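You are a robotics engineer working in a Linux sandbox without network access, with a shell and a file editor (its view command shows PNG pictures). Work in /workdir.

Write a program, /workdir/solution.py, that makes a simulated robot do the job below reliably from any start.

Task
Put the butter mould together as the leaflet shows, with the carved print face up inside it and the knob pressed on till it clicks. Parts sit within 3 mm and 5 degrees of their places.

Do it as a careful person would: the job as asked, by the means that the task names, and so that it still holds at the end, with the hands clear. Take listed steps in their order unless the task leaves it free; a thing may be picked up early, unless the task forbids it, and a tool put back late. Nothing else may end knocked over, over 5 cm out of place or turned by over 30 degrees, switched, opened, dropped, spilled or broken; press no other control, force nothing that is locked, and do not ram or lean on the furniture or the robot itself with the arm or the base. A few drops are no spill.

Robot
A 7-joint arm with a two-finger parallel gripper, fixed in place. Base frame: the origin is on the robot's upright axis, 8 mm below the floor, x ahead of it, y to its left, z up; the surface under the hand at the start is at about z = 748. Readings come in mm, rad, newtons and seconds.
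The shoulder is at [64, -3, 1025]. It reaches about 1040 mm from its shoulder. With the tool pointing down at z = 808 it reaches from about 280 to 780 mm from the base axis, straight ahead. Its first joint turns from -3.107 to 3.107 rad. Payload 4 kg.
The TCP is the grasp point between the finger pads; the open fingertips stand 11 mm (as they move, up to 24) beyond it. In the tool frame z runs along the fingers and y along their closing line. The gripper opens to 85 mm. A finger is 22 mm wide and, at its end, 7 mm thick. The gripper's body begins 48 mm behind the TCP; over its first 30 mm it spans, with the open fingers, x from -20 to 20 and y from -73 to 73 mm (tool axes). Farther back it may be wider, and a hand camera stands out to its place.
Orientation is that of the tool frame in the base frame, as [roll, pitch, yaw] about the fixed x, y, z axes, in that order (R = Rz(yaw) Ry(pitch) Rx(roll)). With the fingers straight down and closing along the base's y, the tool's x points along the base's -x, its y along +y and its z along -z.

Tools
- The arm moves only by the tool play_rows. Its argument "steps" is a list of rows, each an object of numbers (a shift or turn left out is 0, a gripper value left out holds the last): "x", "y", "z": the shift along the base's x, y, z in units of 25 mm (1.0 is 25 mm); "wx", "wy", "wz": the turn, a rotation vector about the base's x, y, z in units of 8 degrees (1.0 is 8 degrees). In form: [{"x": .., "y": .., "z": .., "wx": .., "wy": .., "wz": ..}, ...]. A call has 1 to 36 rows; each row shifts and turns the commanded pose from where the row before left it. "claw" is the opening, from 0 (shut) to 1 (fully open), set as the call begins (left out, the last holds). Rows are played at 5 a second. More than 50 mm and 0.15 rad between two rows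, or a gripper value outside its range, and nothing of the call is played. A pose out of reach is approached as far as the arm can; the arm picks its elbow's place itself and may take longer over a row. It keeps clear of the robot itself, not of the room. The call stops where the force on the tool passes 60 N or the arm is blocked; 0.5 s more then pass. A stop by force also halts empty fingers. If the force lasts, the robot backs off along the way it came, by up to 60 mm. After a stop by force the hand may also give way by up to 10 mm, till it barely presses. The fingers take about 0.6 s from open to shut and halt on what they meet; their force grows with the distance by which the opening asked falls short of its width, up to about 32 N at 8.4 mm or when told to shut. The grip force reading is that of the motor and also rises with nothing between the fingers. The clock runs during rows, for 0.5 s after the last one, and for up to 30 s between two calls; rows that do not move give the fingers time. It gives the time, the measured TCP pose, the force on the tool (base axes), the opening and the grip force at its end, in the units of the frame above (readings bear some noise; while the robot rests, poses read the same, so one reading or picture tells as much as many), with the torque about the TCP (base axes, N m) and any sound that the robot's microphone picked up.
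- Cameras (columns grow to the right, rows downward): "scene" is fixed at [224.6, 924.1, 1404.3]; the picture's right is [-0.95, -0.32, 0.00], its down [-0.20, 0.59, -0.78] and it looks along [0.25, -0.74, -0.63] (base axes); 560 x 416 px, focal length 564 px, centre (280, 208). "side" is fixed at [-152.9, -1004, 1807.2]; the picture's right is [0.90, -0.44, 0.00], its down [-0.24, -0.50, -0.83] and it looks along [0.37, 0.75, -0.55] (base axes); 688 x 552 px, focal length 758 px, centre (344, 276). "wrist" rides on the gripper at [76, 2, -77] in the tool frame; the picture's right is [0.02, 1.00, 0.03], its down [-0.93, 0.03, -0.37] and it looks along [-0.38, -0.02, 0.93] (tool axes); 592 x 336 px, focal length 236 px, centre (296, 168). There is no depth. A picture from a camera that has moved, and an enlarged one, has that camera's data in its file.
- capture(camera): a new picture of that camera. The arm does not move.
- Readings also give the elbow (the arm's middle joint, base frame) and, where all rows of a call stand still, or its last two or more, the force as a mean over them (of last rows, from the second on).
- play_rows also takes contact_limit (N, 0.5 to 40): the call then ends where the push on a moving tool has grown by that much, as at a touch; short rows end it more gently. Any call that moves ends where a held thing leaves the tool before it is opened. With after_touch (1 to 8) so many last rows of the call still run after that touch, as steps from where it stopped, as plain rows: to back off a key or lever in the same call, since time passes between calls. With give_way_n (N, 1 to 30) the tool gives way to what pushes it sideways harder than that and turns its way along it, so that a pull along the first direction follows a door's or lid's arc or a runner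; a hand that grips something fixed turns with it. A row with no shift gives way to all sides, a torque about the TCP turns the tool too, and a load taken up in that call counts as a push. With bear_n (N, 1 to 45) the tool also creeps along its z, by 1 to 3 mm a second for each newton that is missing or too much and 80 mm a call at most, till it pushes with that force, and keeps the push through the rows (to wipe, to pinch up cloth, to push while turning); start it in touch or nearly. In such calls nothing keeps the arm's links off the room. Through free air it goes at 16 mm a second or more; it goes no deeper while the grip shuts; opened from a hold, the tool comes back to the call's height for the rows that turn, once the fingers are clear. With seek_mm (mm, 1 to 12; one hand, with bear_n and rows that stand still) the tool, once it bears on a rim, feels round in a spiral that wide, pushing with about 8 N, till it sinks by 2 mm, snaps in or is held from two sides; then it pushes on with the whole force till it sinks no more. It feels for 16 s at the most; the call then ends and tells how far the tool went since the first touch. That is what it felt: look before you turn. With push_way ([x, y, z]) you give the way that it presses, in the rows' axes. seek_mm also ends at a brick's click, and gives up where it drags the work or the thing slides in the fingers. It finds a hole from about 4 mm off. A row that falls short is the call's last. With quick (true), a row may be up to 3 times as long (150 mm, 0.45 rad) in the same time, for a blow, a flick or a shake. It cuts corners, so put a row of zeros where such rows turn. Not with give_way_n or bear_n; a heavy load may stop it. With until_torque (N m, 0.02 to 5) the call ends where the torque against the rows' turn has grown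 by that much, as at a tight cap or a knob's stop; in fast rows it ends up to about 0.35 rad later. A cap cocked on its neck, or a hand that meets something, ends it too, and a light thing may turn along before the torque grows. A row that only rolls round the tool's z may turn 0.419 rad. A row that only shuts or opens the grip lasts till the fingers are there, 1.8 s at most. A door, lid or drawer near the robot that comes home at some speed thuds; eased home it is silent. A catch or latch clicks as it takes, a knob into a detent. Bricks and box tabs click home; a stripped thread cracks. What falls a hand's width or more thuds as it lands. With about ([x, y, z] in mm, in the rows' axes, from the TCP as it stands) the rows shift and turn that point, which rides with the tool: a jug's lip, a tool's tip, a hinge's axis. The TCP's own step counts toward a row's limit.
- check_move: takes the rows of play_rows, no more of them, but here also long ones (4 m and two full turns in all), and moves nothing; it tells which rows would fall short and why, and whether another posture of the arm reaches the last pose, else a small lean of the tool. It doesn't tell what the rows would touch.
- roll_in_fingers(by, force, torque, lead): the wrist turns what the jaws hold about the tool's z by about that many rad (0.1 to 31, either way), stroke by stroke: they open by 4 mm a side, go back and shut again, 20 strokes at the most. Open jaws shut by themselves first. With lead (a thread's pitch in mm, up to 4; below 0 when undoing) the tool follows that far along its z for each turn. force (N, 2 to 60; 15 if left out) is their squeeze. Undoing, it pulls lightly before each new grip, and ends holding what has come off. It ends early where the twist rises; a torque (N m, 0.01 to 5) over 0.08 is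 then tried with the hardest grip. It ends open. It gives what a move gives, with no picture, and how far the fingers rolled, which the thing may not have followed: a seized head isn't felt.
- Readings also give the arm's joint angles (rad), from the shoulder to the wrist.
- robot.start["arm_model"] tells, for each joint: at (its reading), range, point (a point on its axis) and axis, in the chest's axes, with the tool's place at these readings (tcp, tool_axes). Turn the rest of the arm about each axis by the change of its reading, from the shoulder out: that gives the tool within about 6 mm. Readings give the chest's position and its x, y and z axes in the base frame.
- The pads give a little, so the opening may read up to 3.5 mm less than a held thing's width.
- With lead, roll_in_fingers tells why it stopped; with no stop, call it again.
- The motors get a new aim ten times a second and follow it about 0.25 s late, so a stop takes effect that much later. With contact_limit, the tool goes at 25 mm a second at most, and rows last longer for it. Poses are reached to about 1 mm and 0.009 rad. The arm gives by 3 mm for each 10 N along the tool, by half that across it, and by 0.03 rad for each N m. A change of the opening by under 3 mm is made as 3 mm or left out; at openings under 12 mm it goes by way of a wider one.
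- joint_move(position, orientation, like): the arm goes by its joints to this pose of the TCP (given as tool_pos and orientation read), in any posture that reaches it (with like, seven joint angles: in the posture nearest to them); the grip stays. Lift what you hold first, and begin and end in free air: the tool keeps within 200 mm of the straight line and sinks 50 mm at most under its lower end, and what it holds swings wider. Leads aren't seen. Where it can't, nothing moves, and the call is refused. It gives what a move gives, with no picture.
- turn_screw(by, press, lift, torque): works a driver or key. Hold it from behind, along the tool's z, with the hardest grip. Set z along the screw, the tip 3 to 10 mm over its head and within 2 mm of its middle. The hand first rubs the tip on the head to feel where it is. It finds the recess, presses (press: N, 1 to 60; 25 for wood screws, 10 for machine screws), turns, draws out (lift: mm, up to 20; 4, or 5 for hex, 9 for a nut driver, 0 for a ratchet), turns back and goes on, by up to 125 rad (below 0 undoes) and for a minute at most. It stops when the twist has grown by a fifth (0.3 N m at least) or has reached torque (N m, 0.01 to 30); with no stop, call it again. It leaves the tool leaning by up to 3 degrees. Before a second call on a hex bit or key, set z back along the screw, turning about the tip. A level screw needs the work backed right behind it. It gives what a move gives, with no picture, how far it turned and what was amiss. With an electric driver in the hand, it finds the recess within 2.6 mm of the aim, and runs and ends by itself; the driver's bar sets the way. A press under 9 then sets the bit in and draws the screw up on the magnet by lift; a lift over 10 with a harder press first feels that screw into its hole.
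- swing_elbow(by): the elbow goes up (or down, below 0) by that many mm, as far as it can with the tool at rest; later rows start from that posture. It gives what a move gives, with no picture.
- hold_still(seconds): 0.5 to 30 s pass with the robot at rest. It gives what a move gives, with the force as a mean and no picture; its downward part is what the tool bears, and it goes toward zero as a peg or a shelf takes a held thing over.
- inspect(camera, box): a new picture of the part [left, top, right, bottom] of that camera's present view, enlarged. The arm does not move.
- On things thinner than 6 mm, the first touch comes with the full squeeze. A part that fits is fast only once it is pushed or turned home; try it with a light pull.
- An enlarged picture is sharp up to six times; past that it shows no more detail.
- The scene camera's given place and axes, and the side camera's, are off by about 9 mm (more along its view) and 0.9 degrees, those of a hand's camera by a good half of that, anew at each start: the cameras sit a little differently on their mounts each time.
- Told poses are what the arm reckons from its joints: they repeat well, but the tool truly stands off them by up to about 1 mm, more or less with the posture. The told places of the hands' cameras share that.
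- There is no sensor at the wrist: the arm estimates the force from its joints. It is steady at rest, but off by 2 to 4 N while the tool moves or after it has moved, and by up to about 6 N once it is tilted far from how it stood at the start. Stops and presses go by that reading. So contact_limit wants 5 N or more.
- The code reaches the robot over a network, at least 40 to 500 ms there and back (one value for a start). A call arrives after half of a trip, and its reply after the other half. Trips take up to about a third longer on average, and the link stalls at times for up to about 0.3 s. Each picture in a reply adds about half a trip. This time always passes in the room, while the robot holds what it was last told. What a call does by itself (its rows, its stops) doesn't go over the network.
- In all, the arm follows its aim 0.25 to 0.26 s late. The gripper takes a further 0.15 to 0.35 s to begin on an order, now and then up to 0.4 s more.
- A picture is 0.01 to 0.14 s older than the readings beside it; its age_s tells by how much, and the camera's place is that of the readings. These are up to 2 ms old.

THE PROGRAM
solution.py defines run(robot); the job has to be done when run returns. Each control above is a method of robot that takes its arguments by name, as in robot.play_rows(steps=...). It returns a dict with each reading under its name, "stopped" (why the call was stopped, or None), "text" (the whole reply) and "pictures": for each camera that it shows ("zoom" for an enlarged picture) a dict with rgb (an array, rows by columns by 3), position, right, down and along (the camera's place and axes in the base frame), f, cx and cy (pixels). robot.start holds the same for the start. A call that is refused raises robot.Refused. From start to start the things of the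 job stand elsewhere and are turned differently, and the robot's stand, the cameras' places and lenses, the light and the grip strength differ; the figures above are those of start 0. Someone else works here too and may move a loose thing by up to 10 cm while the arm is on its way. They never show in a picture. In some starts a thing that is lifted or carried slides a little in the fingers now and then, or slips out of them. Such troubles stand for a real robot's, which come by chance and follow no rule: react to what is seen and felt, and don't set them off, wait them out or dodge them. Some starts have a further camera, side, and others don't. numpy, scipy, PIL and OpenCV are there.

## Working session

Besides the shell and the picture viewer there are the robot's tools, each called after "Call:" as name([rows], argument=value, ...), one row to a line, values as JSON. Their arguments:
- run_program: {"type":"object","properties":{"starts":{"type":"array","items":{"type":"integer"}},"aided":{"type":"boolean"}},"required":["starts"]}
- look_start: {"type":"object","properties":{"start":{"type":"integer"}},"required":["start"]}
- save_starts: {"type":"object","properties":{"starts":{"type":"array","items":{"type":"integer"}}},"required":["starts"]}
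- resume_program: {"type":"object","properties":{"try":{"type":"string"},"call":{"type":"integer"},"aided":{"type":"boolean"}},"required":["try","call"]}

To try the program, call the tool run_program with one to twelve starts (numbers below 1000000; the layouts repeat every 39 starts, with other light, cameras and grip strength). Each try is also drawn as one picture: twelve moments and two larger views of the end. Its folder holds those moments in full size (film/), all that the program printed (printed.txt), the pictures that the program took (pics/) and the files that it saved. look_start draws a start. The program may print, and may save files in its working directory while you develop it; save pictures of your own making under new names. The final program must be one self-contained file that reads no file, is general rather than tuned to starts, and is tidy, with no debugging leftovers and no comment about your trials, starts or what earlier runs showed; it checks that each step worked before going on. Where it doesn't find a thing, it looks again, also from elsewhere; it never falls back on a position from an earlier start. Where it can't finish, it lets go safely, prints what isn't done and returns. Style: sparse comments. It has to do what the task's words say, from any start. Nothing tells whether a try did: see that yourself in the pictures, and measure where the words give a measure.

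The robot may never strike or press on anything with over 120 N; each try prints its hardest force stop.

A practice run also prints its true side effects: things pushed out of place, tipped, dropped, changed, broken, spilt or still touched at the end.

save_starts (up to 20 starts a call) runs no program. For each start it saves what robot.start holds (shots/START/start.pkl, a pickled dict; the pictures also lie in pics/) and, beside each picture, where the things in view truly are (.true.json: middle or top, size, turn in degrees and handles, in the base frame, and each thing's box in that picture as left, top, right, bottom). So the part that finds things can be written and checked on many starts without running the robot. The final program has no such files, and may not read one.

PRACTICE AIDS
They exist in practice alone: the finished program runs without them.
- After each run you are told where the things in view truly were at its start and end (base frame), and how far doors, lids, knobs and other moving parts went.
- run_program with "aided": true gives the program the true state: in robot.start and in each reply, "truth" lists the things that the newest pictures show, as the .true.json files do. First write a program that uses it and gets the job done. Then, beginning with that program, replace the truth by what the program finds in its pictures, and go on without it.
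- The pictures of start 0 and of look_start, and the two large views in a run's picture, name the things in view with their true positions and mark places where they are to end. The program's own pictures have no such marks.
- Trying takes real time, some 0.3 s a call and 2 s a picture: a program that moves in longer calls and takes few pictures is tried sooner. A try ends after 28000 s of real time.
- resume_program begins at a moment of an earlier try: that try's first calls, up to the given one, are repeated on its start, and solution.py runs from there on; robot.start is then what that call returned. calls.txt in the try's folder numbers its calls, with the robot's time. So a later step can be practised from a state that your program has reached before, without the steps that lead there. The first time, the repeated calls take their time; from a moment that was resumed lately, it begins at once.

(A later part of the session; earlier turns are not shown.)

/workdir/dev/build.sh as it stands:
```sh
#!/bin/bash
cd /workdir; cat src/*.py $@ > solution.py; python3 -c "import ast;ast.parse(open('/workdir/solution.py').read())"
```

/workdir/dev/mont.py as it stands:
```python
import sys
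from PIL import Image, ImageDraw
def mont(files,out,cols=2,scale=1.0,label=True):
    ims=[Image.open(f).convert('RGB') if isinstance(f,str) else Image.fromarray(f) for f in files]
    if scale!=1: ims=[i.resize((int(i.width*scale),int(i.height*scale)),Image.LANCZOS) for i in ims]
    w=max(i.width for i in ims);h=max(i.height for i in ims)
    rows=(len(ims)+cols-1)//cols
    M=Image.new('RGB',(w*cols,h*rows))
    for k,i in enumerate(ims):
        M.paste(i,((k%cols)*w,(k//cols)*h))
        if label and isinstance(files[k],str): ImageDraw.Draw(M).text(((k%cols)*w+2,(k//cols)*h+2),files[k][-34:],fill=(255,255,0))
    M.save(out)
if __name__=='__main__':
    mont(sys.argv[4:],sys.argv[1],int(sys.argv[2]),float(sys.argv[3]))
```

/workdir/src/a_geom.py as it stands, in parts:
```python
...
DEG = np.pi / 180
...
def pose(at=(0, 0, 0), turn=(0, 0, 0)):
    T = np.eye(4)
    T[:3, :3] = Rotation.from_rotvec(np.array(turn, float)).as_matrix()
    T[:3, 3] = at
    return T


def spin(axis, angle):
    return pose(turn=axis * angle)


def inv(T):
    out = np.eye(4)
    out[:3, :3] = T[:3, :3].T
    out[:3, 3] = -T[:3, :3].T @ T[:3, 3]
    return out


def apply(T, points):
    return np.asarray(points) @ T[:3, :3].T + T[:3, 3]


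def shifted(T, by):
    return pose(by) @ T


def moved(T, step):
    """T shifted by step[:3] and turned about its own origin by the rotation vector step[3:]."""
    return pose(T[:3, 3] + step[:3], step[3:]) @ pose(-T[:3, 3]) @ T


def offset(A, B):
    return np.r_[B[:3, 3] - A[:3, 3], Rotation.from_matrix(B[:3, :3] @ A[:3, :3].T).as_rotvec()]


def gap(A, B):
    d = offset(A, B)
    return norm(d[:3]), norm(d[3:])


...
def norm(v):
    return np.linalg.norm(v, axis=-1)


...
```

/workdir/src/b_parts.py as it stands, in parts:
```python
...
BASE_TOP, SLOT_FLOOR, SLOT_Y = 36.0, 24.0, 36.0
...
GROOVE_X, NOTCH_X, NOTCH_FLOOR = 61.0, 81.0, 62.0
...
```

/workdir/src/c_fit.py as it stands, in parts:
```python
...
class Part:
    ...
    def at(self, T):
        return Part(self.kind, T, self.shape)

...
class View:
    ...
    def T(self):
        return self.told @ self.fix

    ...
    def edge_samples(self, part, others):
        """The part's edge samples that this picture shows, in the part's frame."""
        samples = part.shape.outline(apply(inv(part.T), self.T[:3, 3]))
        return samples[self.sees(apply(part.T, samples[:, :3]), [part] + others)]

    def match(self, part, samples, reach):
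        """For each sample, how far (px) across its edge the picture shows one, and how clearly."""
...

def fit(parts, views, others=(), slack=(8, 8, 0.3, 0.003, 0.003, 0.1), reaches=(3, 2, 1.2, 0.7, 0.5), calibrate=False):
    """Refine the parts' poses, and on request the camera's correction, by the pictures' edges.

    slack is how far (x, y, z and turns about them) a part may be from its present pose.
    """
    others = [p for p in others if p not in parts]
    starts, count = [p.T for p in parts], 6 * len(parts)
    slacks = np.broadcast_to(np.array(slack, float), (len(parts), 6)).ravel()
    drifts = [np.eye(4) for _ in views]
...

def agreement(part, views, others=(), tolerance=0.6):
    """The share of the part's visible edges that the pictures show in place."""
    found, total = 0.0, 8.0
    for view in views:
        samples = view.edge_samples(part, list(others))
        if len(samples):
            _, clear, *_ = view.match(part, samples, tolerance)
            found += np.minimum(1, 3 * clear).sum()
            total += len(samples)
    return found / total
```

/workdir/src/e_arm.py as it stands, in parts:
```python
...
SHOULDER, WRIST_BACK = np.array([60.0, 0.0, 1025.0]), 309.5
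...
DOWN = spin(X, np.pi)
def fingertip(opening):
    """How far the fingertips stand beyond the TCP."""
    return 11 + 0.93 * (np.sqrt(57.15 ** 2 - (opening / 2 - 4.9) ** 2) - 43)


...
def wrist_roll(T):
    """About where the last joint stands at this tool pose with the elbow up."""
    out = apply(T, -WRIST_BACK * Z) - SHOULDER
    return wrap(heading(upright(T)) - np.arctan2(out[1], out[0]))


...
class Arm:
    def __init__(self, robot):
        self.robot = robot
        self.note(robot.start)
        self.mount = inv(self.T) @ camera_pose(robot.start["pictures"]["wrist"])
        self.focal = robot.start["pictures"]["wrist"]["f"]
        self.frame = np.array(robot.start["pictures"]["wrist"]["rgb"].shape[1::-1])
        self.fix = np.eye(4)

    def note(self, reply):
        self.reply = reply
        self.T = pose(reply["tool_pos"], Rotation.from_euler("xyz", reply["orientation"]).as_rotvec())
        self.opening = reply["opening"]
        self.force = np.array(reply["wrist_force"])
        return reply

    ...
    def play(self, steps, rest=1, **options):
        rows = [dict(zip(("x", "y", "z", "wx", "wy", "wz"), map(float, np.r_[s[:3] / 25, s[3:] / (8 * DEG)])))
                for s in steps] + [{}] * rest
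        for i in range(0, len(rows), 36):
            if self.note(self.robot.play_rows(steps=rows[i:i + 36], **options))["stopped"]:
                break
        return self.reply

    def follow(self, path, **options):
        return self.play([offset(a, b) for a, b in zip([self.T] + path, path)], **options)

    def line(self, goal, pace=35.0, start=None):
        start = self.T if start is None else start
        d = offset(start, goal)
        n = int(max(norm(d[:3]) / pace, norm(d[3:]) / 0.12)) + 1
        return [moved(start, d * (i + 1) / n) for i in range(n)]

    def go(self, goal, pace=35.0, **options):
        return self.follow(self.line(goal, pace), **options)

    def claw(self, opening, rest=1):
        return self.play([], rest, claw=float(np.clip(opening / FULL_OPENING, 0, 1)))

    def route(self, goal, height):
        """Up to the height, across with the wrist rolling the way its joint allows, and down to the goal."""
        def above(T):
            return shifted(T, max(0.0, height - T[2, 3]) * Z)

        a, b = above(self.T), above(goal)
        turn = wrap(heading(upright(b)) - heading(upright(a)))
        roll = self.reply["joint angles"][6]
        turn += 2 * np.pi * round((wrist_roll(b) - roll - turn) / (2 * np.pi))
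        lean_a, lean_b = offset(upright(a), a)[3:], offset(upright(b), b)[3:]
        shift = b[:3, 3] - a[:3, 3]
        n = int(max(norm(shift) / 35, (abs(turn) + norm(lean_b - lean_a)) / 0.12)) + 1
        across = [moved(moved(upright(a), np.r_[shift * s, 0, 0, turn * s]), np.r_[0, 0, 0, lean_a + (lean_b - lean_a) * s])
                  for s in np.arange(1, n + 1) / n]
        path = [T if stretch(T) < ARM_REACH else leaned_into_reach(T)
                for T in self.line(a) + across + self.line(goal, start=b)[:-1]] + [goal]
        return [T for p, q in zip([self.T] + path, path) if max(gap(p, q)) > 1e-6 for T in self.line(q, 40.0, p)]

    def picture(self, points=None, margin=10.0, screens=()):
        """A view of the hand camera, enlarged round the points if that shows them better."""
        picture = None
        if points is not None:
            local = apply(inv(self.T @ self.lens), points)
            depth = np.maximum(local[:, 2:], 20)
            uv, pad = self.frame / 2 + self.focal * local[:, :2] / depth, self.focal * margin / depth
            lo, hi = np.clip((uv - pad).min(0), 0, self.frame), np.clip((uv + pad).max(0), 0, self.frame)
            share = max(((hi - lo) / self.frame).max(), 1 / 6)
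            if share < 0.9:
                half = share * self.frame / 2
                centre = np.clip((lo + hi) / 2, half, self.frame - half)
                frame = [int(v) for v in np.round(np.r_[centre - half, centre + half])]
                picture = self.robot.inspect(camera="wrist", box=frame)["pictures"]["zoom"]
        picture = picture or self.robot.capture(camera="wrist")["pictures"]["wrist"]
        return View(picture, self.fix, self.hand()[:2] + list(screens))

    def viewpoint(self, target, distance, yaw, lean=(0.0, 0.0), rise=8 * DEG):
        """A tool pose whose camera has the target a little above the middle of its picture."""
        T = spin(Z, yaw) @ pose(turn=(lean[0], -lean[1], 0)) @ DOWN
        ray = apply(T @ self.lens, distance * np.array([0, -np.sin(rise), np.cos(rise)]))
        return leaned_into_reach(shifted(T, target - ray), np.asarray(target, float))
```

```bash
cd /workdir; python3 - <<'E'
s=open('src/c_fit.py').read()
a=s.index('def fit('); b=s.index('def agreement(')
s=s[:a]+'''def fit(parts, views, others=(), slack=(8, 8, 0.3, 0.003, 0.003, 0.1), axes=np.eye(4),
        reaches=(3, 2, 1.2, 0.7, 0.5), calibrate=False):
    """Move the parts as one body, and on request correct the camera, till their edges meet the pictures'.

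    slack is how far the first part may be from its present pose: along the axes and about them.
    """
    scenes = [[q for q in list(parts) + [o for o in others if o not in parts] if q is not p] for p in parts]
    start, fix, drifts = parts[0].T, views[0].fix, [np.eye(4) for _ in views]
    if calibrate:
        slack = np.r_[slack, (8, 8, 8, 0.02, 0.02, 0.02), (0.25, 0.25, 0.25, 0.0006, 0.0006, 0.0006) * len(views)]
    frame = np.eye(len(slack))
    frame[:3, :3] = frame[3:6, 3:6] = axes[:3, :3]
    prior = frame @ np.diag(np.array(slack, float) ** -2) @ frame.T
    for k, reach in enumerate(reaches):
        if k % 2 == 0:
            shown = [(i, v, p, v.edge_samples(p, scene)) for i, v in enumerate(views) for p, scene in zip(parts, scenes)]
        found = []
        for i, view, part, samples in shown:
            if len(samples):
                miss, clear, scale, lever, points, local = view.match(part, samples, reach)
                J = np.zeros((len(miss), len(slack)))
                push = lever @ view.T[:3, :3].T
                J[:, :6] = np.c_[push, np.cross(points - parts[0].T[:3, 3], push)]
                if calibrate:
                    J[:, 6:12] = J[:, 12 + 6 * i:18 + 6 * i] = -np.c_[lever, np.cross(local, lever)]
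                found.append(np.c_[miss, clear / (0.8 ** 2 + (0.5 * scale) ** 2), np.maximum(1.2, reach * scale), J])
        if not found:
            break
        found = np.vstack(found)
        miss, weight, width, J = found[:, 0], found[:, 1], found[:, 2], found[:, 3:]
        now = np.hstack([offset(start, parts[0].T)] + [offset(np.eye(4), T) for T in [fix] + drifts if calibrate])
        step = np.zeros(len(slack))
        for tight in (1.0, 0.6, 0.4, 0.4):
            w = weight / (1 + ((miss - J @ step) / (tight * width)) ** 2) ** 2
            step = np.linalg.solve(J.T @ (J * w[:, None]) + prior, J.T @ (w * miss) - prior @ now)
        change = moved(parts[0].T, step[:6]) @ inv(parts[0].T)
        for part in parts:
            part.T = change @ part.T
        if calibrate:
            fix = moved(fix, step[6:12])
            drifts = [moved(T, s) for T, s in zip(drifts, step[12:].reshape(-1, 6))]
            for view, drift in zip(views, drifts):
                view.fix = fix @ drift
    for part, scene in zip(parts, scenes):
        part.score = agreement(part, views, scene)
    return fix


'''+s[b:]
open('src/c_fit.py','w').write(s)
s=open('src/e_arm.py').read()
s=s.replace('''        self.fix = np.eye(4)

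''','''        self.fix = np.eye(4)
        self.aim = self.T

''')
s=s.replace('''        for i in range(0, len(rows), 36):
            if self.note(self.robot.play_rows(steps=rows[i:i + 36], **options))["stopped"]:
                break
        return self.reply

    def follow(self, path, **options):
        return self.play([offset(a, b) for a, b in zip([self.T] + path, path)], **options)
''','''        for i in range(0, len(rows), 36):
            if self.note(self.robot.play_rows(steps=rows[i:i + 36], **options))["stopped"]:
                break
        for step in steps:
            self.aim = moved(self.aim, step)
        if self.reply["stopped"] or gap(self.aim, self.T)[0] > 15:
            self.aim = self.T
        return self.reply

    def follow(self, path, **options):
        return self.play([offset(a, b) for a, b in zip([self.aim] + path, path)], **options)
''').replace("start = self.T if start is None else start","start = self.aim if start is None else start").replace("a, b = above(self.T), above(goal)","a, b = above(self.aim), above(goal)").replace("zip([self.T] + path, path) if max","zip([self.aim] + path, path) if max")
s=s.replace('''    def picture(''','''    def regain_posture(self, T):
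        """Go to T by the joints, with the elbow up and the shoulder facing the work."""
        out = apply(T, -WRIST_BACK * Z) - SHOULDER
        like = [np.arctan2(out[1], out[0]), 0.5, 0, 1.4, 0, 1.2, np.clip(wrist_roll(T), -2.9, 2.9)]
        self.note(self.robot.joint_move(position=T[:3, 3].tolist(), like=[float(q) for q in like],
                                        orientation=Rotation.from_matrix(T[:3, :3]).as_euler("xyz").tolist()))
        self.aim = T

    def picture(''')
open('src/e_arm.py','w').write(s)
E
cat > dev/wrap.py <<'E'

import pickle as _pk, os as _os, glob as _glob, json as _json, time as _time
def _loadpic(path):
    from PIL import Image
    d=_json.load(open(path[:-4]+'.json')); d={k:(np.array(v) if isinstance(v,list) else v) for k,v in d.items()}
    d['rgb']=np.array(Image.open(path).convert('RGB')); return d
class _Rec:
    """records calls; replays the first n calls of an earlier try"""
    def __init__(s,robot,src=None,n=0):
        s._r=robot; s.log=[]; s._old=[]; s.src=src
        if robot is not None: s.Refused=robot.Refused; s.start=robot.start
        else: s.Refused=type('Refused',(Exception,),{})
        if src:
            s.start,old=_pk.load(open(src+'/log.pkl','rb'))
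            files=[f for f in sorted(_glob.glob(src+'/pics/*.png'),key=lambda f:int(_os.path.basename(f).split('_')[0])) if not _os.path.basename(f).startswith('000')]
            for name,kw,rep in old:
                if isinstance(rep,dict):
                    for c in rep['pictures']:
                        if rep['pictures'][c] is None: rep['pictures'][c]=files.pop(0)
            s._old=old[:n] if n else old
    def __getattr__(s,name):
        def call(**kw):
            if len(s.log)<len(s._old):
                nm,_,rep=s._old[len(s.log)]
                if nm!=name and not {nm,name}<={'inspect','capture'}: raise SystemExit(f'replay mismatch at {len(s.log)+1}: {nm} vs {name}')
                s.log.append((nm,kw,rep))
                if not isinstance(rep,dict): raise s.Refused(rep)
                pics={c:_loadpic(f) for c,f in rep['pictures'].items()}
                if pics: p=next(iter(pics.values())); pics={'zoom':p,kw.get('camera'):p}
                return dict(rep,pictures=pics)
            if s._r is None: raise SystemExit('end of replay')
            try: rep=getattr(s._r,name)(**kw)
            except s.Refused as e:
                s.log.append((name,kw,str(e))); raise
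            s.log.append((name,kw,dict(rep,pictures={c:None for c in rep.get('pictures',{})})))
            return rep
        return call
_run=run
RESUME=None
def run(robot):
    r=_Rec(robot,*(RESUME or ()))
    globals()['REC']=r; t=_time.process_time()
    try: _run(r)
    finally:
        _pk.dump((r.start,r.log),open('log.pkl','wb')); print('cpu %.0f s'%(_time.process_time()-t))
E
cat > dev/expbase.py <<'E'

np.set_printoptions(precision=3,suppress=True,linewidth=200)
NAMES={'mould base':'base','carved print':'print','dark yoke':'yoke','butter plunger':'plunger','plunger knob':'knob','draining block':'block','side board':'side board','end board':'end board'}
def true_parts(truth):
    return [Part(NAMES[t['name']],pose(t['centre'][:2]+t['foot_top_z'][:1],Z*t['yaw']*DEG)) for t in truth if t['name'] in NAMES]
GRIP={'print':(58,16-13),'side board':(12,70-30),'end board':(12,60-28),'yoke':(14,47-10),'plunger':(28,50),'knob':(42,8)}
class Lab:
    def __init__(s,robot):
        s.r=robot; s.arm=Arm(robot); s.parts=true_parts(robot.start['truth']); s.base=s.get('base')[0]; s.placed=[]; s.held=None
    def get(s,k): return [p for p in s.parts if p.kind==k]
    def say(s,tag,T=None):
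        r=s.arm.reply; print('#%d'%len(REC.log),tag,r['time_s'],offset(T,s.arm.T) if T is not None else '',r['stopped'],'F',r['wrist_force'],r['wrist_torque'],'op',r['opening'],r['grip_force'],[ (k,v) for k,v in r.items() if k not in('stopped','text','time_s','tool_pos','orientation','wrist_force','wrist_torque','opening','grip_force','joint angles','elbow',"joints allow a turn about the tool's z of",'chest position','chest axes','pictures','truth')])
    def to(s,T,h=None):
        s.arm.follow(s.arm.route(T,h or s.base.T[2,3]+190),rest=1)
        if abs(s.arm.reply['joint angles'][2])>.5: s.arm.note(s.r.swing_elbow(by=150))
    def calibrate(s):
        arm=s.arm; B=s.base; arm.regain_posture(pose((480,100,1000))@DOWN); views=[]
        az=np.arctan2(B.T[1,3],B.T[0,3]-60)
        for yaw,lean,d in [(-125,(0,20),230),(-60,(0,-10),230),(0,(0,25),200),(60,(0,-10),230),(125,(0,20),230)]:
            s.to(arm.viewpoint(apply(B.T,BASE_TOP*Z),d,az+yaw*DEG,np.array(lean)*DEG),890); views.append(arm.picture(B.corners))
        T0=B.T
        arm.fix=fit([B],views,slack=(10,10,10,.0005,.0005,.1),reaches=(10,10,8,8,6,4,3,2,1.2,.7,.5),calibrate=True)
        print('cal',offset(np.eye(4),arm.fix),offset(T0,B.T),B.score)
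    def pick(s,p,flip=0):
        arm=s.arm; w,zt=GRIP[p.kind]
        g=pose((0,0,zt+fingertip(w)),Z*np.pi*flip)@DOWN
        arm.claw(85,0)
        s.to(shifted(p.T@g,70*Z)); v=arm.picture(p.corners); T0=p.T
        fit([p],[v],s.parts,slack=(3,3,1,.003,.003,.03)); print('look',p.kind,offset(T0,p.T),p.score)
        arm.claw(min(85,w+20),4); arm.go(p.T@g,pace=20); s.say('down',p.T@g)
        arm.claw(0,3); s.say('shut',p.T@g)
        s.held=p; s.grip=inv(arm.T)@p.T; s.inhand(); arm.go(shifted(arm.aim,40*Z),pace=15); s.inhand()
    def inhand(s):
        arm=s.arm;p=s.held; p.T=T0=arm.T@s.grip; v=arm.picture(p.corners,5)
        fit([p],[v],slack=(3,1,3,.01,.05,.01 if p.kind!='plunger' else .05),axes=arm.T,reaches=(2,1.5,1,.7,.5,.4)); g=inv(arm.T)@p.T; print('#%d'%len(REC.log),'inhand',offset(s.grip,g),p.score); return g
    def mould(s):
        arm=s.arm;T0=s.base.T
        v=arm.picture(s.base.corners,screens=[s.held.at(arm.T@s.grip)] if s.held else [])
        fit([s.base]+s.placed,[v],slack=(3,3,1,.002,.002,.03)); print('mould',offset(T0,s.base.T),s.base.score)
    def flip_for(s,T):
        return int(abs(wrist_roll(T@DOWN))>np.pi/2)
E
cat > dev/exp.py <<'E'

def run(robot):
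    L=Lab(robot); arm=L.arm; L.calibrate()
    p=L.get('print')[0]; L.pick(p,L.flip_for(p.T))
    seat=L.base.T@pose(BASE_TOP*Z); G=seat@inv(L.grip)
    if abs(wrist_roll(G))>np.pi/2: seat=seat@spin(Z,np.pi); G=seat@inv(L.grip)
    rel=inv(L.base.T)@seat
    L.to(shifted(G@pose((40,0,0)),70*Z)); L.mould(); L.inhand()
    for dx,dy in [(2,0),(1.5,0),(1,0),(0,1),(0,0)]:
        G=L.base.T@pose((dx,dy,0))@rel@inv(L.grip)
        arm.go(shifted(G,12*Z)); L.say('over',G)
        arm.go(shifted(G,-4*Z),pace=2,contact_limit=10); L.say('in %s %s'%(dx,dy),G)
        if dx or dy: arm.go(shifted(G,12*Z),pace=5)
    arm.claw(72,2); arm.go(shifted(arm.aim,80*Z)); L.held=None; p.T=L.base.T@rel; L.placed.append(p)
    p=L.get('side board')[0]; L.pick(p,L.flip_for(p.T))
    rel=pose((0,-SLOT_Y,SLOT_FLOOR))
    if abs(wrist_roll(L.base.T@rel@inv(L.grip)))>2.6: rel=spin(Z,np.pi)@rel
    G=L.base.T@rel@inv(L.grip)
    L.to(shifted(G@pose((40,0,0)),60*Z)); L.mould(); L.inhand()
    for dx,dy in [(0,-2),(0,-1.5),(0,-1),(0,-.5),(2,0),(1.5,0),(1,0),(0,0)]:
        G=L.base.T@rel@pose((dx,dy,0))@inv(L.grip)
        arm.go(shifted(G,16*Z)); L.say('over',G)
        arm.go(shifted(G,-4*Z),pace=2,contact_limit=10); L.say('in %s %s'%(dx,dy),G)
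        if dx or dy: arm.go(shifted(G,16*Z),pace=5)
    L.inhand()
    arm.claw(25,2); arm.go(shifted(arm.aim,80*Z))
E
dev/build.sh dev/expbase.py dev/exp.py dev/wrap.py
```

```text
(no output)
```

Call:
run_program(starts=[4], aided=true)

```text
start 4: the program ran to its end; ended at 150 s after 77 calls; force stops 0; side effects: none; picture: runs/010_start4/film.png
truly, at the start (base frame, mm): mould base middle [487.0, 158.0, 763.0], turned -85.0 degrees; carved print middle [667.0, 250.0, 749.0], turned -124.0 degrees; side board middle [479.0, 472.0, 785.0], turned 87.0 degrees; end board middle [424.0, 475.0, 780.0], turned -91.0 degrees; dark yoke middle [674.0, 428.0, 765.0], turned -107.0 degrees; side board middle [502.0, -122.0, 785.0], turned -87.0 degrees; end board middle [447.0, -125.0, 780.0], turned 93.0 degrees; dark yoke middle [626.0, -150.0, 765.0], turned -30.0 degrees; butter plunger middle [681.0, 39.0, 785.0], turned -59.0 degrees; plunger knob middle [350.0, 166.0, 757.0], turned -104.0 degrees; draining block middle [447.0, -125.0, 752.0], turned -87.0 degrees
truly, at the end (base frame, mm): mould base middle [486.0, 158.0, 763.0], turned -85.0 degrees; carved print middle [486.0, 160.0, 793.0], turned -85.0 degrees; side board middle [450.0, 154.0, 802.0], turned -85.0 degrees; end board middle [424.0, 475.0, 780.0], turned -91.0 degrees; dark yoke middle [674.0, 428.0, 765.0], turned -107.0 degrees; side board middle [502.0, -122.0, 785.0], turned -87.0 degrees; end board middle [447.0, -125.0, 780.0], turned 93.0 degrees; dark yoke middle [626.0, -150.0, 765.0], turned -30.0 degrees; butter plunger middle [681.0, 39.0, 785.0], turned -59.0 degrees; plunger knob middle [350.0, 166.0, 757.0], turned -104.0 degrees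; draining block middle [447.0, -125.0, 752.0], turned -87.0 degrees; draining block middle [424.0, 475.0, 752.0], turned -93.0 degrees; leaflet middle [848.0, 237.0, 874.0], turned -87.0 degrees
he row's line, as far along as the tool got F [1.0, -3.1, 2.5] [0.16, 0.07, -0.04] op 12.0 24.7 [('stopped in row 9', "the force on the tool changed by as much as was asked; the commanded pose now lies on the row's line, as far along as the tool got")]
#64 over 125.0 [-0.471  1.658 15.16  -0.005  0.003 -0.001] None F [1.1, -0.7, 0.2] [0.08, 0.1, -0.02] op 12.0 24.9 []
#65 in 2 0 127.8 [-0.171  1.358  5.96   0.     0.002 -0.   ] stopped in row 9: the force on the tool changed by as much as was asked; the commanded pose now lies on the row's line, as far along as the tool got F [-0.1, 0.4, 2.9] [-0.24, -0.05, -0.06] op 12.0 24.8 [('stopped in row 9', "the force on the tool changed by as much as was asked; the commanded pose now lies on the row's line, as far along as the tool got")]
#67 over 130.6 [-0.03   0.659 15.36  -0.012  0.003 -0.001] None F [-0.5, -1.1, 0.7] [0.2, -0.07, 0.03] op 12.0 25.1 []
#68 in 1.5 0 133.9 [-0.23   0.459  0.96  -0.011  0.     0.001] stopped in row 12: the force on the tool changed by as much as was asked; the commanded pose now lies on the row's line, as far along as the tool got F [-1.5, -2.2, 1.8] [0.28, -0.13, 0.03] op 12.0 24.6 [('stopped in row 12', "the force on the tool changed by as much as was asked; the commanded pose now lies on the row's line, as far along as the tool got")]
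#70 over 136.9 [ 0.711  0.361 15.759  0.002  0.003 -0.   ] None F [0.1, -2.5, -0.6] [0.37, 0.01, -0.14] op 12.0 24.3 []
#71 in 1 0 140.3 [ 0.411  0.661  0.659 -0.003  0.    -0.   ] stopped in row 12: the force on the tool changed by as much as was asked; the commanded pose now lies on the row's line, as far along as the tool got F [-0.8, -1.8, 0.4] [0.31, -0.21, 0.05] op 12.0 24.8 [('stopped in row 12', "the force on the tool changed by as much as was asked; the commanded pose now lies on the row's line, as far along as the tool got")]
#73 over 143.3 [-0.007 -0.635 15.759 -0.005  0.001 -0.   ] None F [-1.0, -3.2, 0.1] [0.48, -0.31, -0.06] op 12.0 25.1 []
#74 in 0 0 146.2 [ 0.193 -1.435  5.359 -0.004  0.001 -0.   ] stopped in row 10: the force on the tool changed by as much as was asked; the commanded pose now lies on the row's line, as far along as the tool got F [0.4, -4.3, 2.6] [0.31, 0.08, 0.07] op 12.0 24.7 [('stopped in row 10', "the force on the tool changed by as much as was asked; the commanded pose now lies on the row's line, as far along as the tool got")]
#75 inhand [-1.248 -0.132 -0.241 -0.003 -0.031 -0.003] 0.8490911059317191
cpu 1 s
```

```bash
cd /workdir; head -24 runs/010_start4/printed.txt | cut -c1-220
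```

```text
cal [ -5.005   1.508 -10.157   0.002   0.002   0.003] [-0.282  0.466  0.304  0.     0.    -0.002] 0.8964251636988185
look print [-0.386 -0.24  -0.982 -0.     0.    -0.006] 0.943115601931558
#16 down 43.4 [-1.021  0.731 -0.221  0.001  0.001 -0.001] None F [-0.9, -0.1, 0.7] [0.04, -0.09, -0.04] op 78.0 0.0 []
#17 shut 45.7 [-0.421  0.831 -0.021  0.    -0.001 -0.002] None F [-1.4, 0.2, 1.0] [-0.09, -0.05, -0.07] op 57.6 24.3 [('mean force', [-1.23, -0.13, 1.05])]
#18 inhand [-0.068 -0.69  -0.133 -0.001 -0.003  0.001] 0.9126984126984127
#20 inhand [-0.105 -0.988 -0.226  0.002 -0.004  0.003] 0.9354838709677419
mould [ 0.126 -0.2   -0.302 -0.    -0.     0.   ] 0.9528301886792453
#23 inhand [-0.306 -1.059  0.427 -0.003 -0.006  0.003] 0.8522517913423292
#24 over 54.1 [-1.269  1.469 12.016 -0.004 -0.001 -0.001] None F [-1.2, 0.3, -0.7] [-0.06, -0.22, -0.04] op 57.6 24.8 []
#25 in 2 0 56.9 [ 0.431  1.269 -1.084 -0.001 -0.001  0.001] None F [0.4, -1.1, 6.0] [-0.03, -0.23, 0.05] op 57.6 24.9 []
#27 over 59.9 [-0.426  1.471 12.016 -0.005  0.    -0.001] None F [-2.2, 0.1, 0.8] [0.0, -0.41, -0.06] op 57.6 24.8 []
#28 in 1.5 0 62.7 [ 0.074  1.071 -0.984 -0.001 -0.001 -0.001] None F [-3.4, -2.2, 8.6] [0.04, -0.37, -0.05] op 57.6 25.2 []
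#30 over 65.8 [-0.683  0.873 11.515 -0.003 -0.001 -0.001] None F [-0.6, -1.8, -0.1] [0.3, -0.07, 0.03] op 57.6 24.5 []
#31 in 1 0 68.5 [-0.183  0.873 -0.885 -0.003 -0.001 -0.   ] None F [-0.3, -4.6, 7.7] [0.37, 0.06, 0.03] op 57.6 25.0 []
#33 over 71.5 [-0.694  0.691 10.815 -0.001 -0.001 -0.001] None F [-0.9, -0.3, 0.6] [0.13, -0.11, 0.05] op 57.6 24.0 []
#34 in 0 1 73.8 [-0.494 -0.309  5.315 -0.003 -0.    -0.001] stopped in row 7: the force on the tool changed by as much as was asked; the commanded pose now lies on the row's line, as far along as the tool got F [-0.3, -0
#36 over 76.5 [-0.198  1.277 11.915 -0.001 -0.001 -0.001] None F [-1.3, -0.6, 1.6] [0.09, -0.23, -0.06] op 57.6 24.7 []
#37 in 0 0 78.8 [ 0.502  1.677  6.815 -0.003 -0.001 -0.001] stopped in row 8: the force on the tool changed by as much as was asked; the commanded pose now lies on the row's line, as far along as the tool got F [-2.8, -1
look side board [-0.069  0.409 -0.051  0.001  0.    -0.001] 0.8499403196550684
#43 down 89.9 [-0.436 -0.262 -0.098  0.006  0.001  0.001] None F [-0.1, -1.1, 0.1] [0.19, 0.08, -0.06] op 32.0 0.1 []
#44 shut 91.8 [-0.336 -0.362 -0.198  0.006  0.001 -0.   ] None F [0.4, -1.0, -0.1] [0.14, 0.08, -0.09] op 12.0 25.0 [('mean force', [0.15, -1.04, 0.02])]
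#45 inhand [-0.372 -0.571 -0.128 -0.004  0.001 -0.   ] 0.8790156556695138
#47 inhand [-0.787 -0.551 -0.251 -0.003 -0.005 -0.001] 0.8613466695386167
mould [-1.307 -0.014  0.504  0.    -0.001 -0.004] 0.9486352223108294
```

```bash
cd /workdir; ls src dev runs; sed -n '17,60p' runs/010_start4/printed.txt | sed -E 's/stopped in row ([0-9]+):.*got F/STOP F/; s/\[\(.stopped in row.*//' | cut -c1-170
```

```text
dev:
base0.py
build.sh
draw.py
exp.py
exp_collect.py
expbase.py
load.py
measure1.py
mont.py
shapefit.py
truth.py
wrap.py

runs:
002_start1
004_start1
005_start1
007_start1
008_start0
008_start17
009_start2
010_start4

src:
a_geom.py
b_parts.py
c_fit.py
e_arm.py
#36 over 76.5 [-0.198  1.277 11.915 -0.001 -0.001 -0.001] None F [-1.3, -0.6, 1.6] [0.09, -0.23, -0.06] op 57.6 24.7 []
#37 in 0 0 78.8 [ 0.502  1.677  6.815 -0.003 -0.001 -0.001] STOP F [-2.8, -1.3, 1.7] [0.32, -0.42, -0.04] op 57.6 25.1 
look side board [-0.069  0.409 -0.051  0.001  0.    -0.001] 0.8499403196550684
#43 down 89.9 [-0.436 -0.262 -0.098  0.006  0.001  0.001] None F [-0.1, -1.1, 0.1] [0.19, 0.08, -0.06] op 32.0 0.1 []
#44 shut 91.8 [-0.336 -0.362 -0.198  0.006  0.001 -0.   ] None F [0.4, -1.0, -0.1] [0.14, 0.08, -0.09] op 12.0 25.0 [('mean force', [0.15, -1.04, 0.02])]
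#45 inhand [-0.372 -0.571 -0.128 -0.004  0.001 -0.   ] 0.8790156556695138
#47 inhand [-0.787 -0.551 -0.251 -0.003 -0.005 -0.001] 0.8613466695386167
mould [-1.307 -0.014  0.504  0.    -0.001 -0.004] 0.9486352223108294
#51 inhand [-1.453  0.239 -0.214 -0.003 -0.007  0.   ] 0.8696233060362739
#52 over 106.0 [-0.413  0.229 15.859 -0.003  0.     0.004] None F [-0.5, -1.6, 0.3] [0.31, -0.12, 0.02] op 12.0 24.7 []
#53 in 0 -2 108.1 [ 0.487  0.629 11.459 -0.003  0.     0.004] STOP F [-1.1, -1.3, 1.4] [0.26, -0.11, -0.05] op 12.0 25.0 
#55 over 110.6 [-0.712 -0.112 15.359 -0.003  0.    -0.005] None F [-0.5, -1.3, -0.3] [0.31, -0.06, -0.04] op 12.0 24.3 []
#56 in 0 -1.5 112.7 [ 0.288 -0.812 11.459 -0.001  0.    -0.005] STOP F [-1.3, -1.5, 0.8] [0.24, -0.15, -0.09] op 12.0 24.6 
#58 over 115.1 [-0.51   0.447 15.859 -0.003  0.002  0.002] None F [-2.1, -2.1, -1.2] [0.37, -0.27, 0.03] op 12.0 24.6 []
#59 in 0 -1 117.2 [-0.41   0.647 11.459 -0.002  0.002  0.002] STOP F [-0.5, -1.5, 0.5] [0.49, -0.13, -0.1] op 12.0 24.7 
#61 over 119.6 [-0.608 -0.394 15.359  0.005 -0.004  0.002] None F [-1.1, -1.2, -0.5] [0.21, -0.16, -0.1] op 12.0 24.5 []
#62 in 0 -0.5 122.2 [ 0.292 -2.194  5.659  0.009 -0.006 -0.   ] STOP F [1.0, -3.1, 2.5] [0.16, 0.07, -0.04] op 12.0 24.7 
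#64 over 125.0 [-0.471  1.658 15.16  -0.005  0.003 -0.001] None F [1.1, -0.7, 0.2] [0.08, 0.1, -0.02] op 12.0 24.9 []
#65 in 2 0 127.8 [-0.171  1.358  5.96   0.     0.002 -0.   ] STOP F [-0.1, 0.4, 2.9] [-0.24, -0.05, -0.06] op 12.0 24.8 
#67 over 130.6 [-0.03   0.659 15.36  -0.012  0.003 -0.001] None F [-0.5, -1.1, 0.7] [0.2, -0.07, 0.03] op 12.0 25.1 []
#68 in 1.5 0 133.9 [-0.23   0.459  0.96  -0.011  0.     0.001] STOP F [-1.5, -2.2, 1.8] [0.28, -0.13, 0.03] op 12.0 24.6 
#70 over 136.9 [ 0.711  0.361 15.759  0.002  0.003 -0.   ] None F [0.1, -2.5, -0.6] [0.37, 0.01, -0.14] op 12.0 24.3 []
#71 in 1 0 140.3 [ 0.411  0.661  0.659 -0.003  0.    -0.   ] STOP F [-0.8, -1.8, 0.4] [0.31, -0.21, 0.05] op 12.0 24.8 
#73 over 143.3 [-0.007 -0.635 15.759 -0.005  0.001 -0.   ] None F [-1.0, -3.2, 0.1] [0.48, -0.31, -0.06] op 12.0 25.1 []
#74 in 0 0 146.2 [ 0.193 -1.435  5.359 -0.004  0.001 -0.   ] STOP F [0.4, -4.3, 2.6] [0.31, 0.08, 0.07] op 12.0 24.7 
#75 inhand [-1.248 -0.132 -0.241 -0.003 -0.031 -0.003] 0.8490911059317191
cpu 1 s
```

```bash
cd /workdir/runs/010_start4/pics; ls *.png | tr '\n' ' '; python3 /workdir/dev/mont.py /tmp/m.png 2 1 $(ls *.png | tail -n +9 | sed -n '2p;3p;5p;6p;8p;9p;11p;12p')
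```

```text
000_scene.png 000_side.png 000_wrist.png 004_zoom.png 007_zoom.png 010_zoom.png 012_zoom.png 016_zoom.png 019_zoom.png 024_zoom.png 026_zoom.png 029_zoom.png 030_zoom.png 054_zoom.png 059_wrist.png 061_wrist.png 065_zoom.png 066_wrist.png 096_wrist.png 
```

View /tmp/m.png

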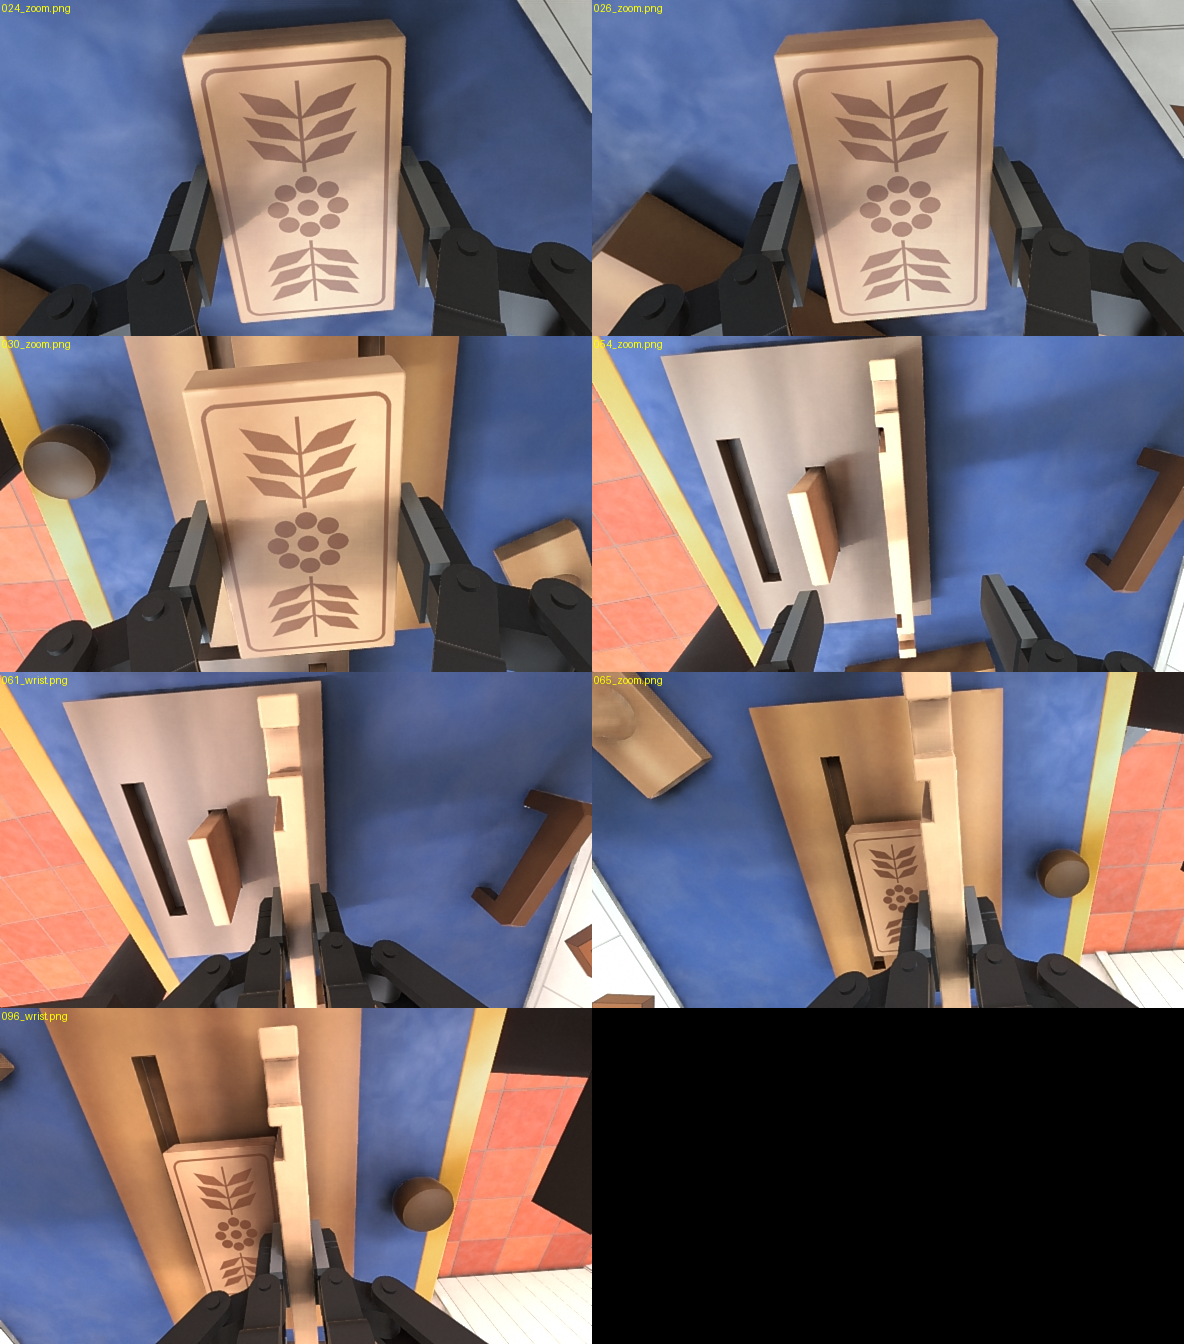

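```bash
cd /workdir; cat > dev/exp.py <<'E'

def run(robot):
    arm=Arm(robot); np.set_printoptions(precision=1,suppress=True,linewidth=200)
    arm.regain_posture(pose((480,100,1000))@DOWN)
    rng=np.random.default_rng(0)
    def e(T): return offset(T,arm.T)*[1,1,1,1000,1000,1000]
    for gain in (0.3,0.5,0.7):
        E=[]
        for k in range(5):
            T=pose((rng.uniform(430,600),rng.uniform(0,250),880),Z*rng.choice([-90,0,90])*DEG)@DOWN
            arm.follow(arm.route(T,930),rest=1); row=[e(T)]
            for i in range(4):
                arm.play([-gain*offset(T,arm.T)],1); row.append(e(T))
            for i in range(2):
                T=shifted(T,-3*Z); arm.play([np.r_[0,0,-1.5,0,0,0]]*2,1,contact_limit=20); row.append(e(T))
            E.append(row)
        E=np.array(E); print('gain',gain); print(np.sqrt((E**2).mean(0)).round(2).tolist()); print(E[0])
E
dev/build.sh dev/exp.py; cat > dev/p.sh <<'E'
#!/bin/bash
# compact print of the newest run (or given)
d=${1:-$(ls -d /workdir/runs/* | tail -1)}
sed -E 's/stopped in row ([0-9]+):.*got F/STOP F/; s/\[\(.stopped in row.*//' $d/printed.txt | cut -c1-${2:-200}
E
chmod +x dev/p.sh
```

```text
(no output)
```

Call:
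run_program(starts=[4])

```text
start 4: the program ran to its end; ended at 196 s after 106 calls; force stops 0; side effects: none; picture: runs/011_start4/film.png
truly, at the start (base frame, mm): mould base middle [487.0, 158.0, 763.0], turned -85.0 degrees; carved print middle [667.0, 250.0, 749.0], turned -124.0 degrees; side board middle [479.0, 472.0, 785.0], turned 87.0 degrees; end board middle [424.0, 475.0, 780.0], turned -91.0 degrees; dark yoke middle [674.0, 428.0, 765.0], turned -107.0 degrees; side board middle [502.0, -122.0, 785.0], turned -87.0 degrees; end board middle [447.0, -125.0, 780.0], turned 93.0 degrees; dark yoke middle [626.0, -150.0, 765.0], turned -30.0 degrees; butter plunger middle [681.0, 39.0, 785.0], turned -59.0 degrees; plunger knob middle [350.0, 166.0, 757.0], turned -104.0 degrees; draining block middle [447.0, -125.0, 752.0], turned -87.0 degrees
truly, at the end (base frame, mm): mould base middle [487.0, 158.0, 763.0], turned -85.0 degrees; carved print middle [667.0, 250.0, 749.0], turned -124.0 degrees; side board middle [479.0, 472.0, 785.0], turned 87.0 degrees; end board middle [424.0, 475.0, 780.0], turned -91.0 degrees; dark yoke middle [674.0, 428.0, 765.0], turned -107.0 degrees; side board middle [502.0, -122.0, 785.0], turned -87.0 degrees; end board middle [447.0, -125.0, 780.0], turned 93.0 degrees; dark yoke middle [626.0, -150.0, 765.0], turned -30.0 degrees; butter plunger middle [681.0, 39.0, 785.0], turned -59.0 degrees; plunger knob middle [350.0, 166.0, 757.0], turned -104.0 degrees; draining block middle [447.0, -125.0, 752.0], turned -87.0 degrees; leaflet middle [848.0, 237.0, 874.0], turned -87.0 degrees; draining block middle [424.0, 475.0, 752.0], turned -93.0 degrees
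gain 0.3
[[1.12, 0.51, 0.29, 1.71, 2.61, 1.8], [1.23, 0.53, 0.25, 1.71, 1.53, 1.8], [0.75, 0.49, 0.3, 1.71, 1.53, 1.8], [0.44, 0.27, 0.32, 1.71, 1.53, 1.8], [0.37, 0.36, 0.39, 3.59, 2.33, 1.51], [0.27, 0.36, 0.29, 3.59, 2.33, 1.6], [0.42, 0.43, 0.39, 3.59, 2.33, 1.6]]
[[ 0.4  0.3 -0.1  2.   3.6 -2.2]
 [ 0.4  0.2  0.1  2.   1.6 -2.2]
 [ 0.4  0.2  0.   2.   1.6 -2.2]
 [ 0.4  0.2  0.   2.   1.6 -2.2]
 [ 0.4  0.3  0.1 -5.  -3.6 -0.2]
 [ 0.   0.2 -0.2 -5.  -3.6 -1.2]
 [ 0.1  0.3 -0.3 -5.  -3.6 -1.2]]
gain 0.5
[[0.85, 1.2, 0.5, 2.85, 2.23, 2.57], [0.33, 0.71, 0.3, 2.66, 2.23, 2.88], [0.39, 0.38, 0.29, 3.4, 1.04, 2.55], [0.44, 0.17, 0.33, 4.14, 2.2, 2.55], [0.28, 0.34, 0.26, 5.19, 2.09, 3.68], [0.19, 0.32, 0.39, 5.02, 2.09, 3.29], [0.22, 0.38, 0.37, 5.02, 2.09, 3.29]]
[[ 1.8  0.7 -0.6 -3.  -3.6  2.2]
 [ 0.6  0.5 -0.3 -2.  -3.6  2.2]
 [ 0.7  0.4 -0.4  4.   1.6  1.2]
 [-0.1 -0.3  0.6  4.   1.6  1.2]
 [-0.1 -0.6 -0.2 -0.  -0.4 -4.8]
 [-0.  -0.4  0.1 -0.  -0.4 -4.8]
 [ 0.1 -0.4 -0.3 -0.  -0.4 -4.8]]
gain 0.7
[[0.46, 1.47, 0.78, 2.9, 1.59, 3.12], [0.43, 0.91, 0.47, 2.05, 1.93, 1.54], [0.28, 0.51, 0.59, 2.05, 1.93, 1.54], [0.37, 0.46, 0.37, 4.36, 4.22, 2.77], [0.3, 0.51, 0.24, 1.55, 1.29, 4.02], [0.41, 0.41, 0.43, 1.55, 1.29, 3.15], [0.32, 0.26, 0.17, 1.55, 1.44, 3.49]]
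[[ 0.7  1.4 -0.9 -0.   1.6  2.2]
 [ 0.1  0.6  0.6  0.  -0.6  0.2]
 [ 0.2 -0.8 -0.9  0.  -0.6  0.2]
 [-0.   0.8  0.5  0.  -0.6  2.2]
 [-0.2 -0.8  0.3  0.   0.6 -8.8]
 [-0.5  0.3  0.1  0.   0.6 -6.8]
 [-0.2  0.3  0.1  0.   1.6 -6.8]]
```

```bash
cd /workdir; cat >> dev/expbase.py <<'E'
    def settle(s,goal,n=4):
        arm=s.arm
        for i in range(n):
            d=offset(arm.T@s.grip,goal)
            if norm(d[:2])<0.35 and norm(d[3:])<.007: break
            arm.play([np.r_[0.5*d[:2],0,0.5*d[3:]*(abs(d[3:])>.005)]],1)
        return offset(goal,arm.T@s.grip)
    def insert(s,seat,entry,limit=12):
        arm=s.arm
        arm.go(shifted(seat,(entry+3)*Z)@inv(s.grip),pace=20); print('settled',s.settle(shifted(seat,(entry+3)*Z)))
        for k in range(3):
            h=(arm.T@s.grip)[2,3]-seat[2,3]
            arm.go(shifted(arm.aim,-(h+4)*Z),pace=4,contact_limit=limit); s.say('in',seat@inv(s.grip))
            if (arm.T@s.grip)[2,3]-seat[2,3]<1.2: return True
            arm.go(shifted(arm.T,0*Z))
        return False
    def put(s,rels,entry,offs=(),back=40,high=50):
        arm=s.arm; p=s.held
        rel=min(rels,key=lambda r:abs(wrist_roll(s.base.T@r@inv(s.grip))))
        G=s.base.T@rel@inv(s.grip)
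        s.to(shifted(G@pose((back,0,0)),(entry+high)*Z)); s.grip=s.inhand(); s.mould()
        for o in offs:
            print('try',o); s.insert(s.base.T@rel@pose(o),entry); arm.go(shifted(s.base.T@rel,(entry+8)*Z)@inv(s.grip),pace=8); s.grip=s.inhand(); s.mould()
        ok=s.insert(s.base.T@rel,entry)
        if p.kind=='knob':
            arm.play([],10,bear_n=40); s.say('press',s.base.T@rel@inv(s.grip)); print(arm.reply['text'][-400:]); arm.aim=arm.T
        arm.claw(GRIP[p.kind][0]+10,2); arm.go(shifted(arm.aim,70*Z),pace=20); s.held=None; p.T=s.base.T@rel
        v=arm.picture(p.corners); fit([p],[v],[s.base]+s.placed,slack=(2,2,3,.02,.02,.02),reaches=(2,1.5,1,.7,.5)); print('placed',p.kind,offset(rel,inv(s.base.T)@p.T),p.score)
        s.placed.append(p)
E
cat > dev/exp.py <<'E'

def run(robot):
    L=Lab(robot); arm=L.arm; L.calibrate(); H=spin(Z,np.pi); Q=spin(Z,np.pi/2)
    def pick(p):
        L.pick(p,L.flip_for(p.T))
    pick(L.get('print')[0]); L.put([pose(BASE_TOP*Z),pose(BASE_TOP*Z)@H],8)
    for p,r in zip(L.get('side board'),(np.eye(4),H)):
        pick(p); L.put([r@pose((0,-SLOT_Y,SLOT_FLOOR))],12)
    for p,x in zip(L.get('end board'),(-GROOVE_X,GROOVE_X)):
        pick(p); L.put([pose((x,0,BASE_TOP))@Q,pose((x,0,BASE_TOP))@Q@H],58,high=25,back=0)
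    for p,x in zip(L.get('yoke'),(-NOTCH_X,NOTCH_X)):
        pick(p); L.put([pose((x,0,61))@Q,pose((x,0,61))@Q@H],33,high=35,back=0)
    pick(L.get('plunger')[0]); L.put([pose(52*Z),pose(52*Z)@H],44,high=30)
    pick(L.get('knob')[0]); L.put([pose(127.5*Z)@spin(Z,a) for a in np.arange(8)*np.pi/4],11.5,high=30)
E
dev/build.sh dev/expbase.py dev/exp.py dev/wrap.py
```

```text
(no output)
```

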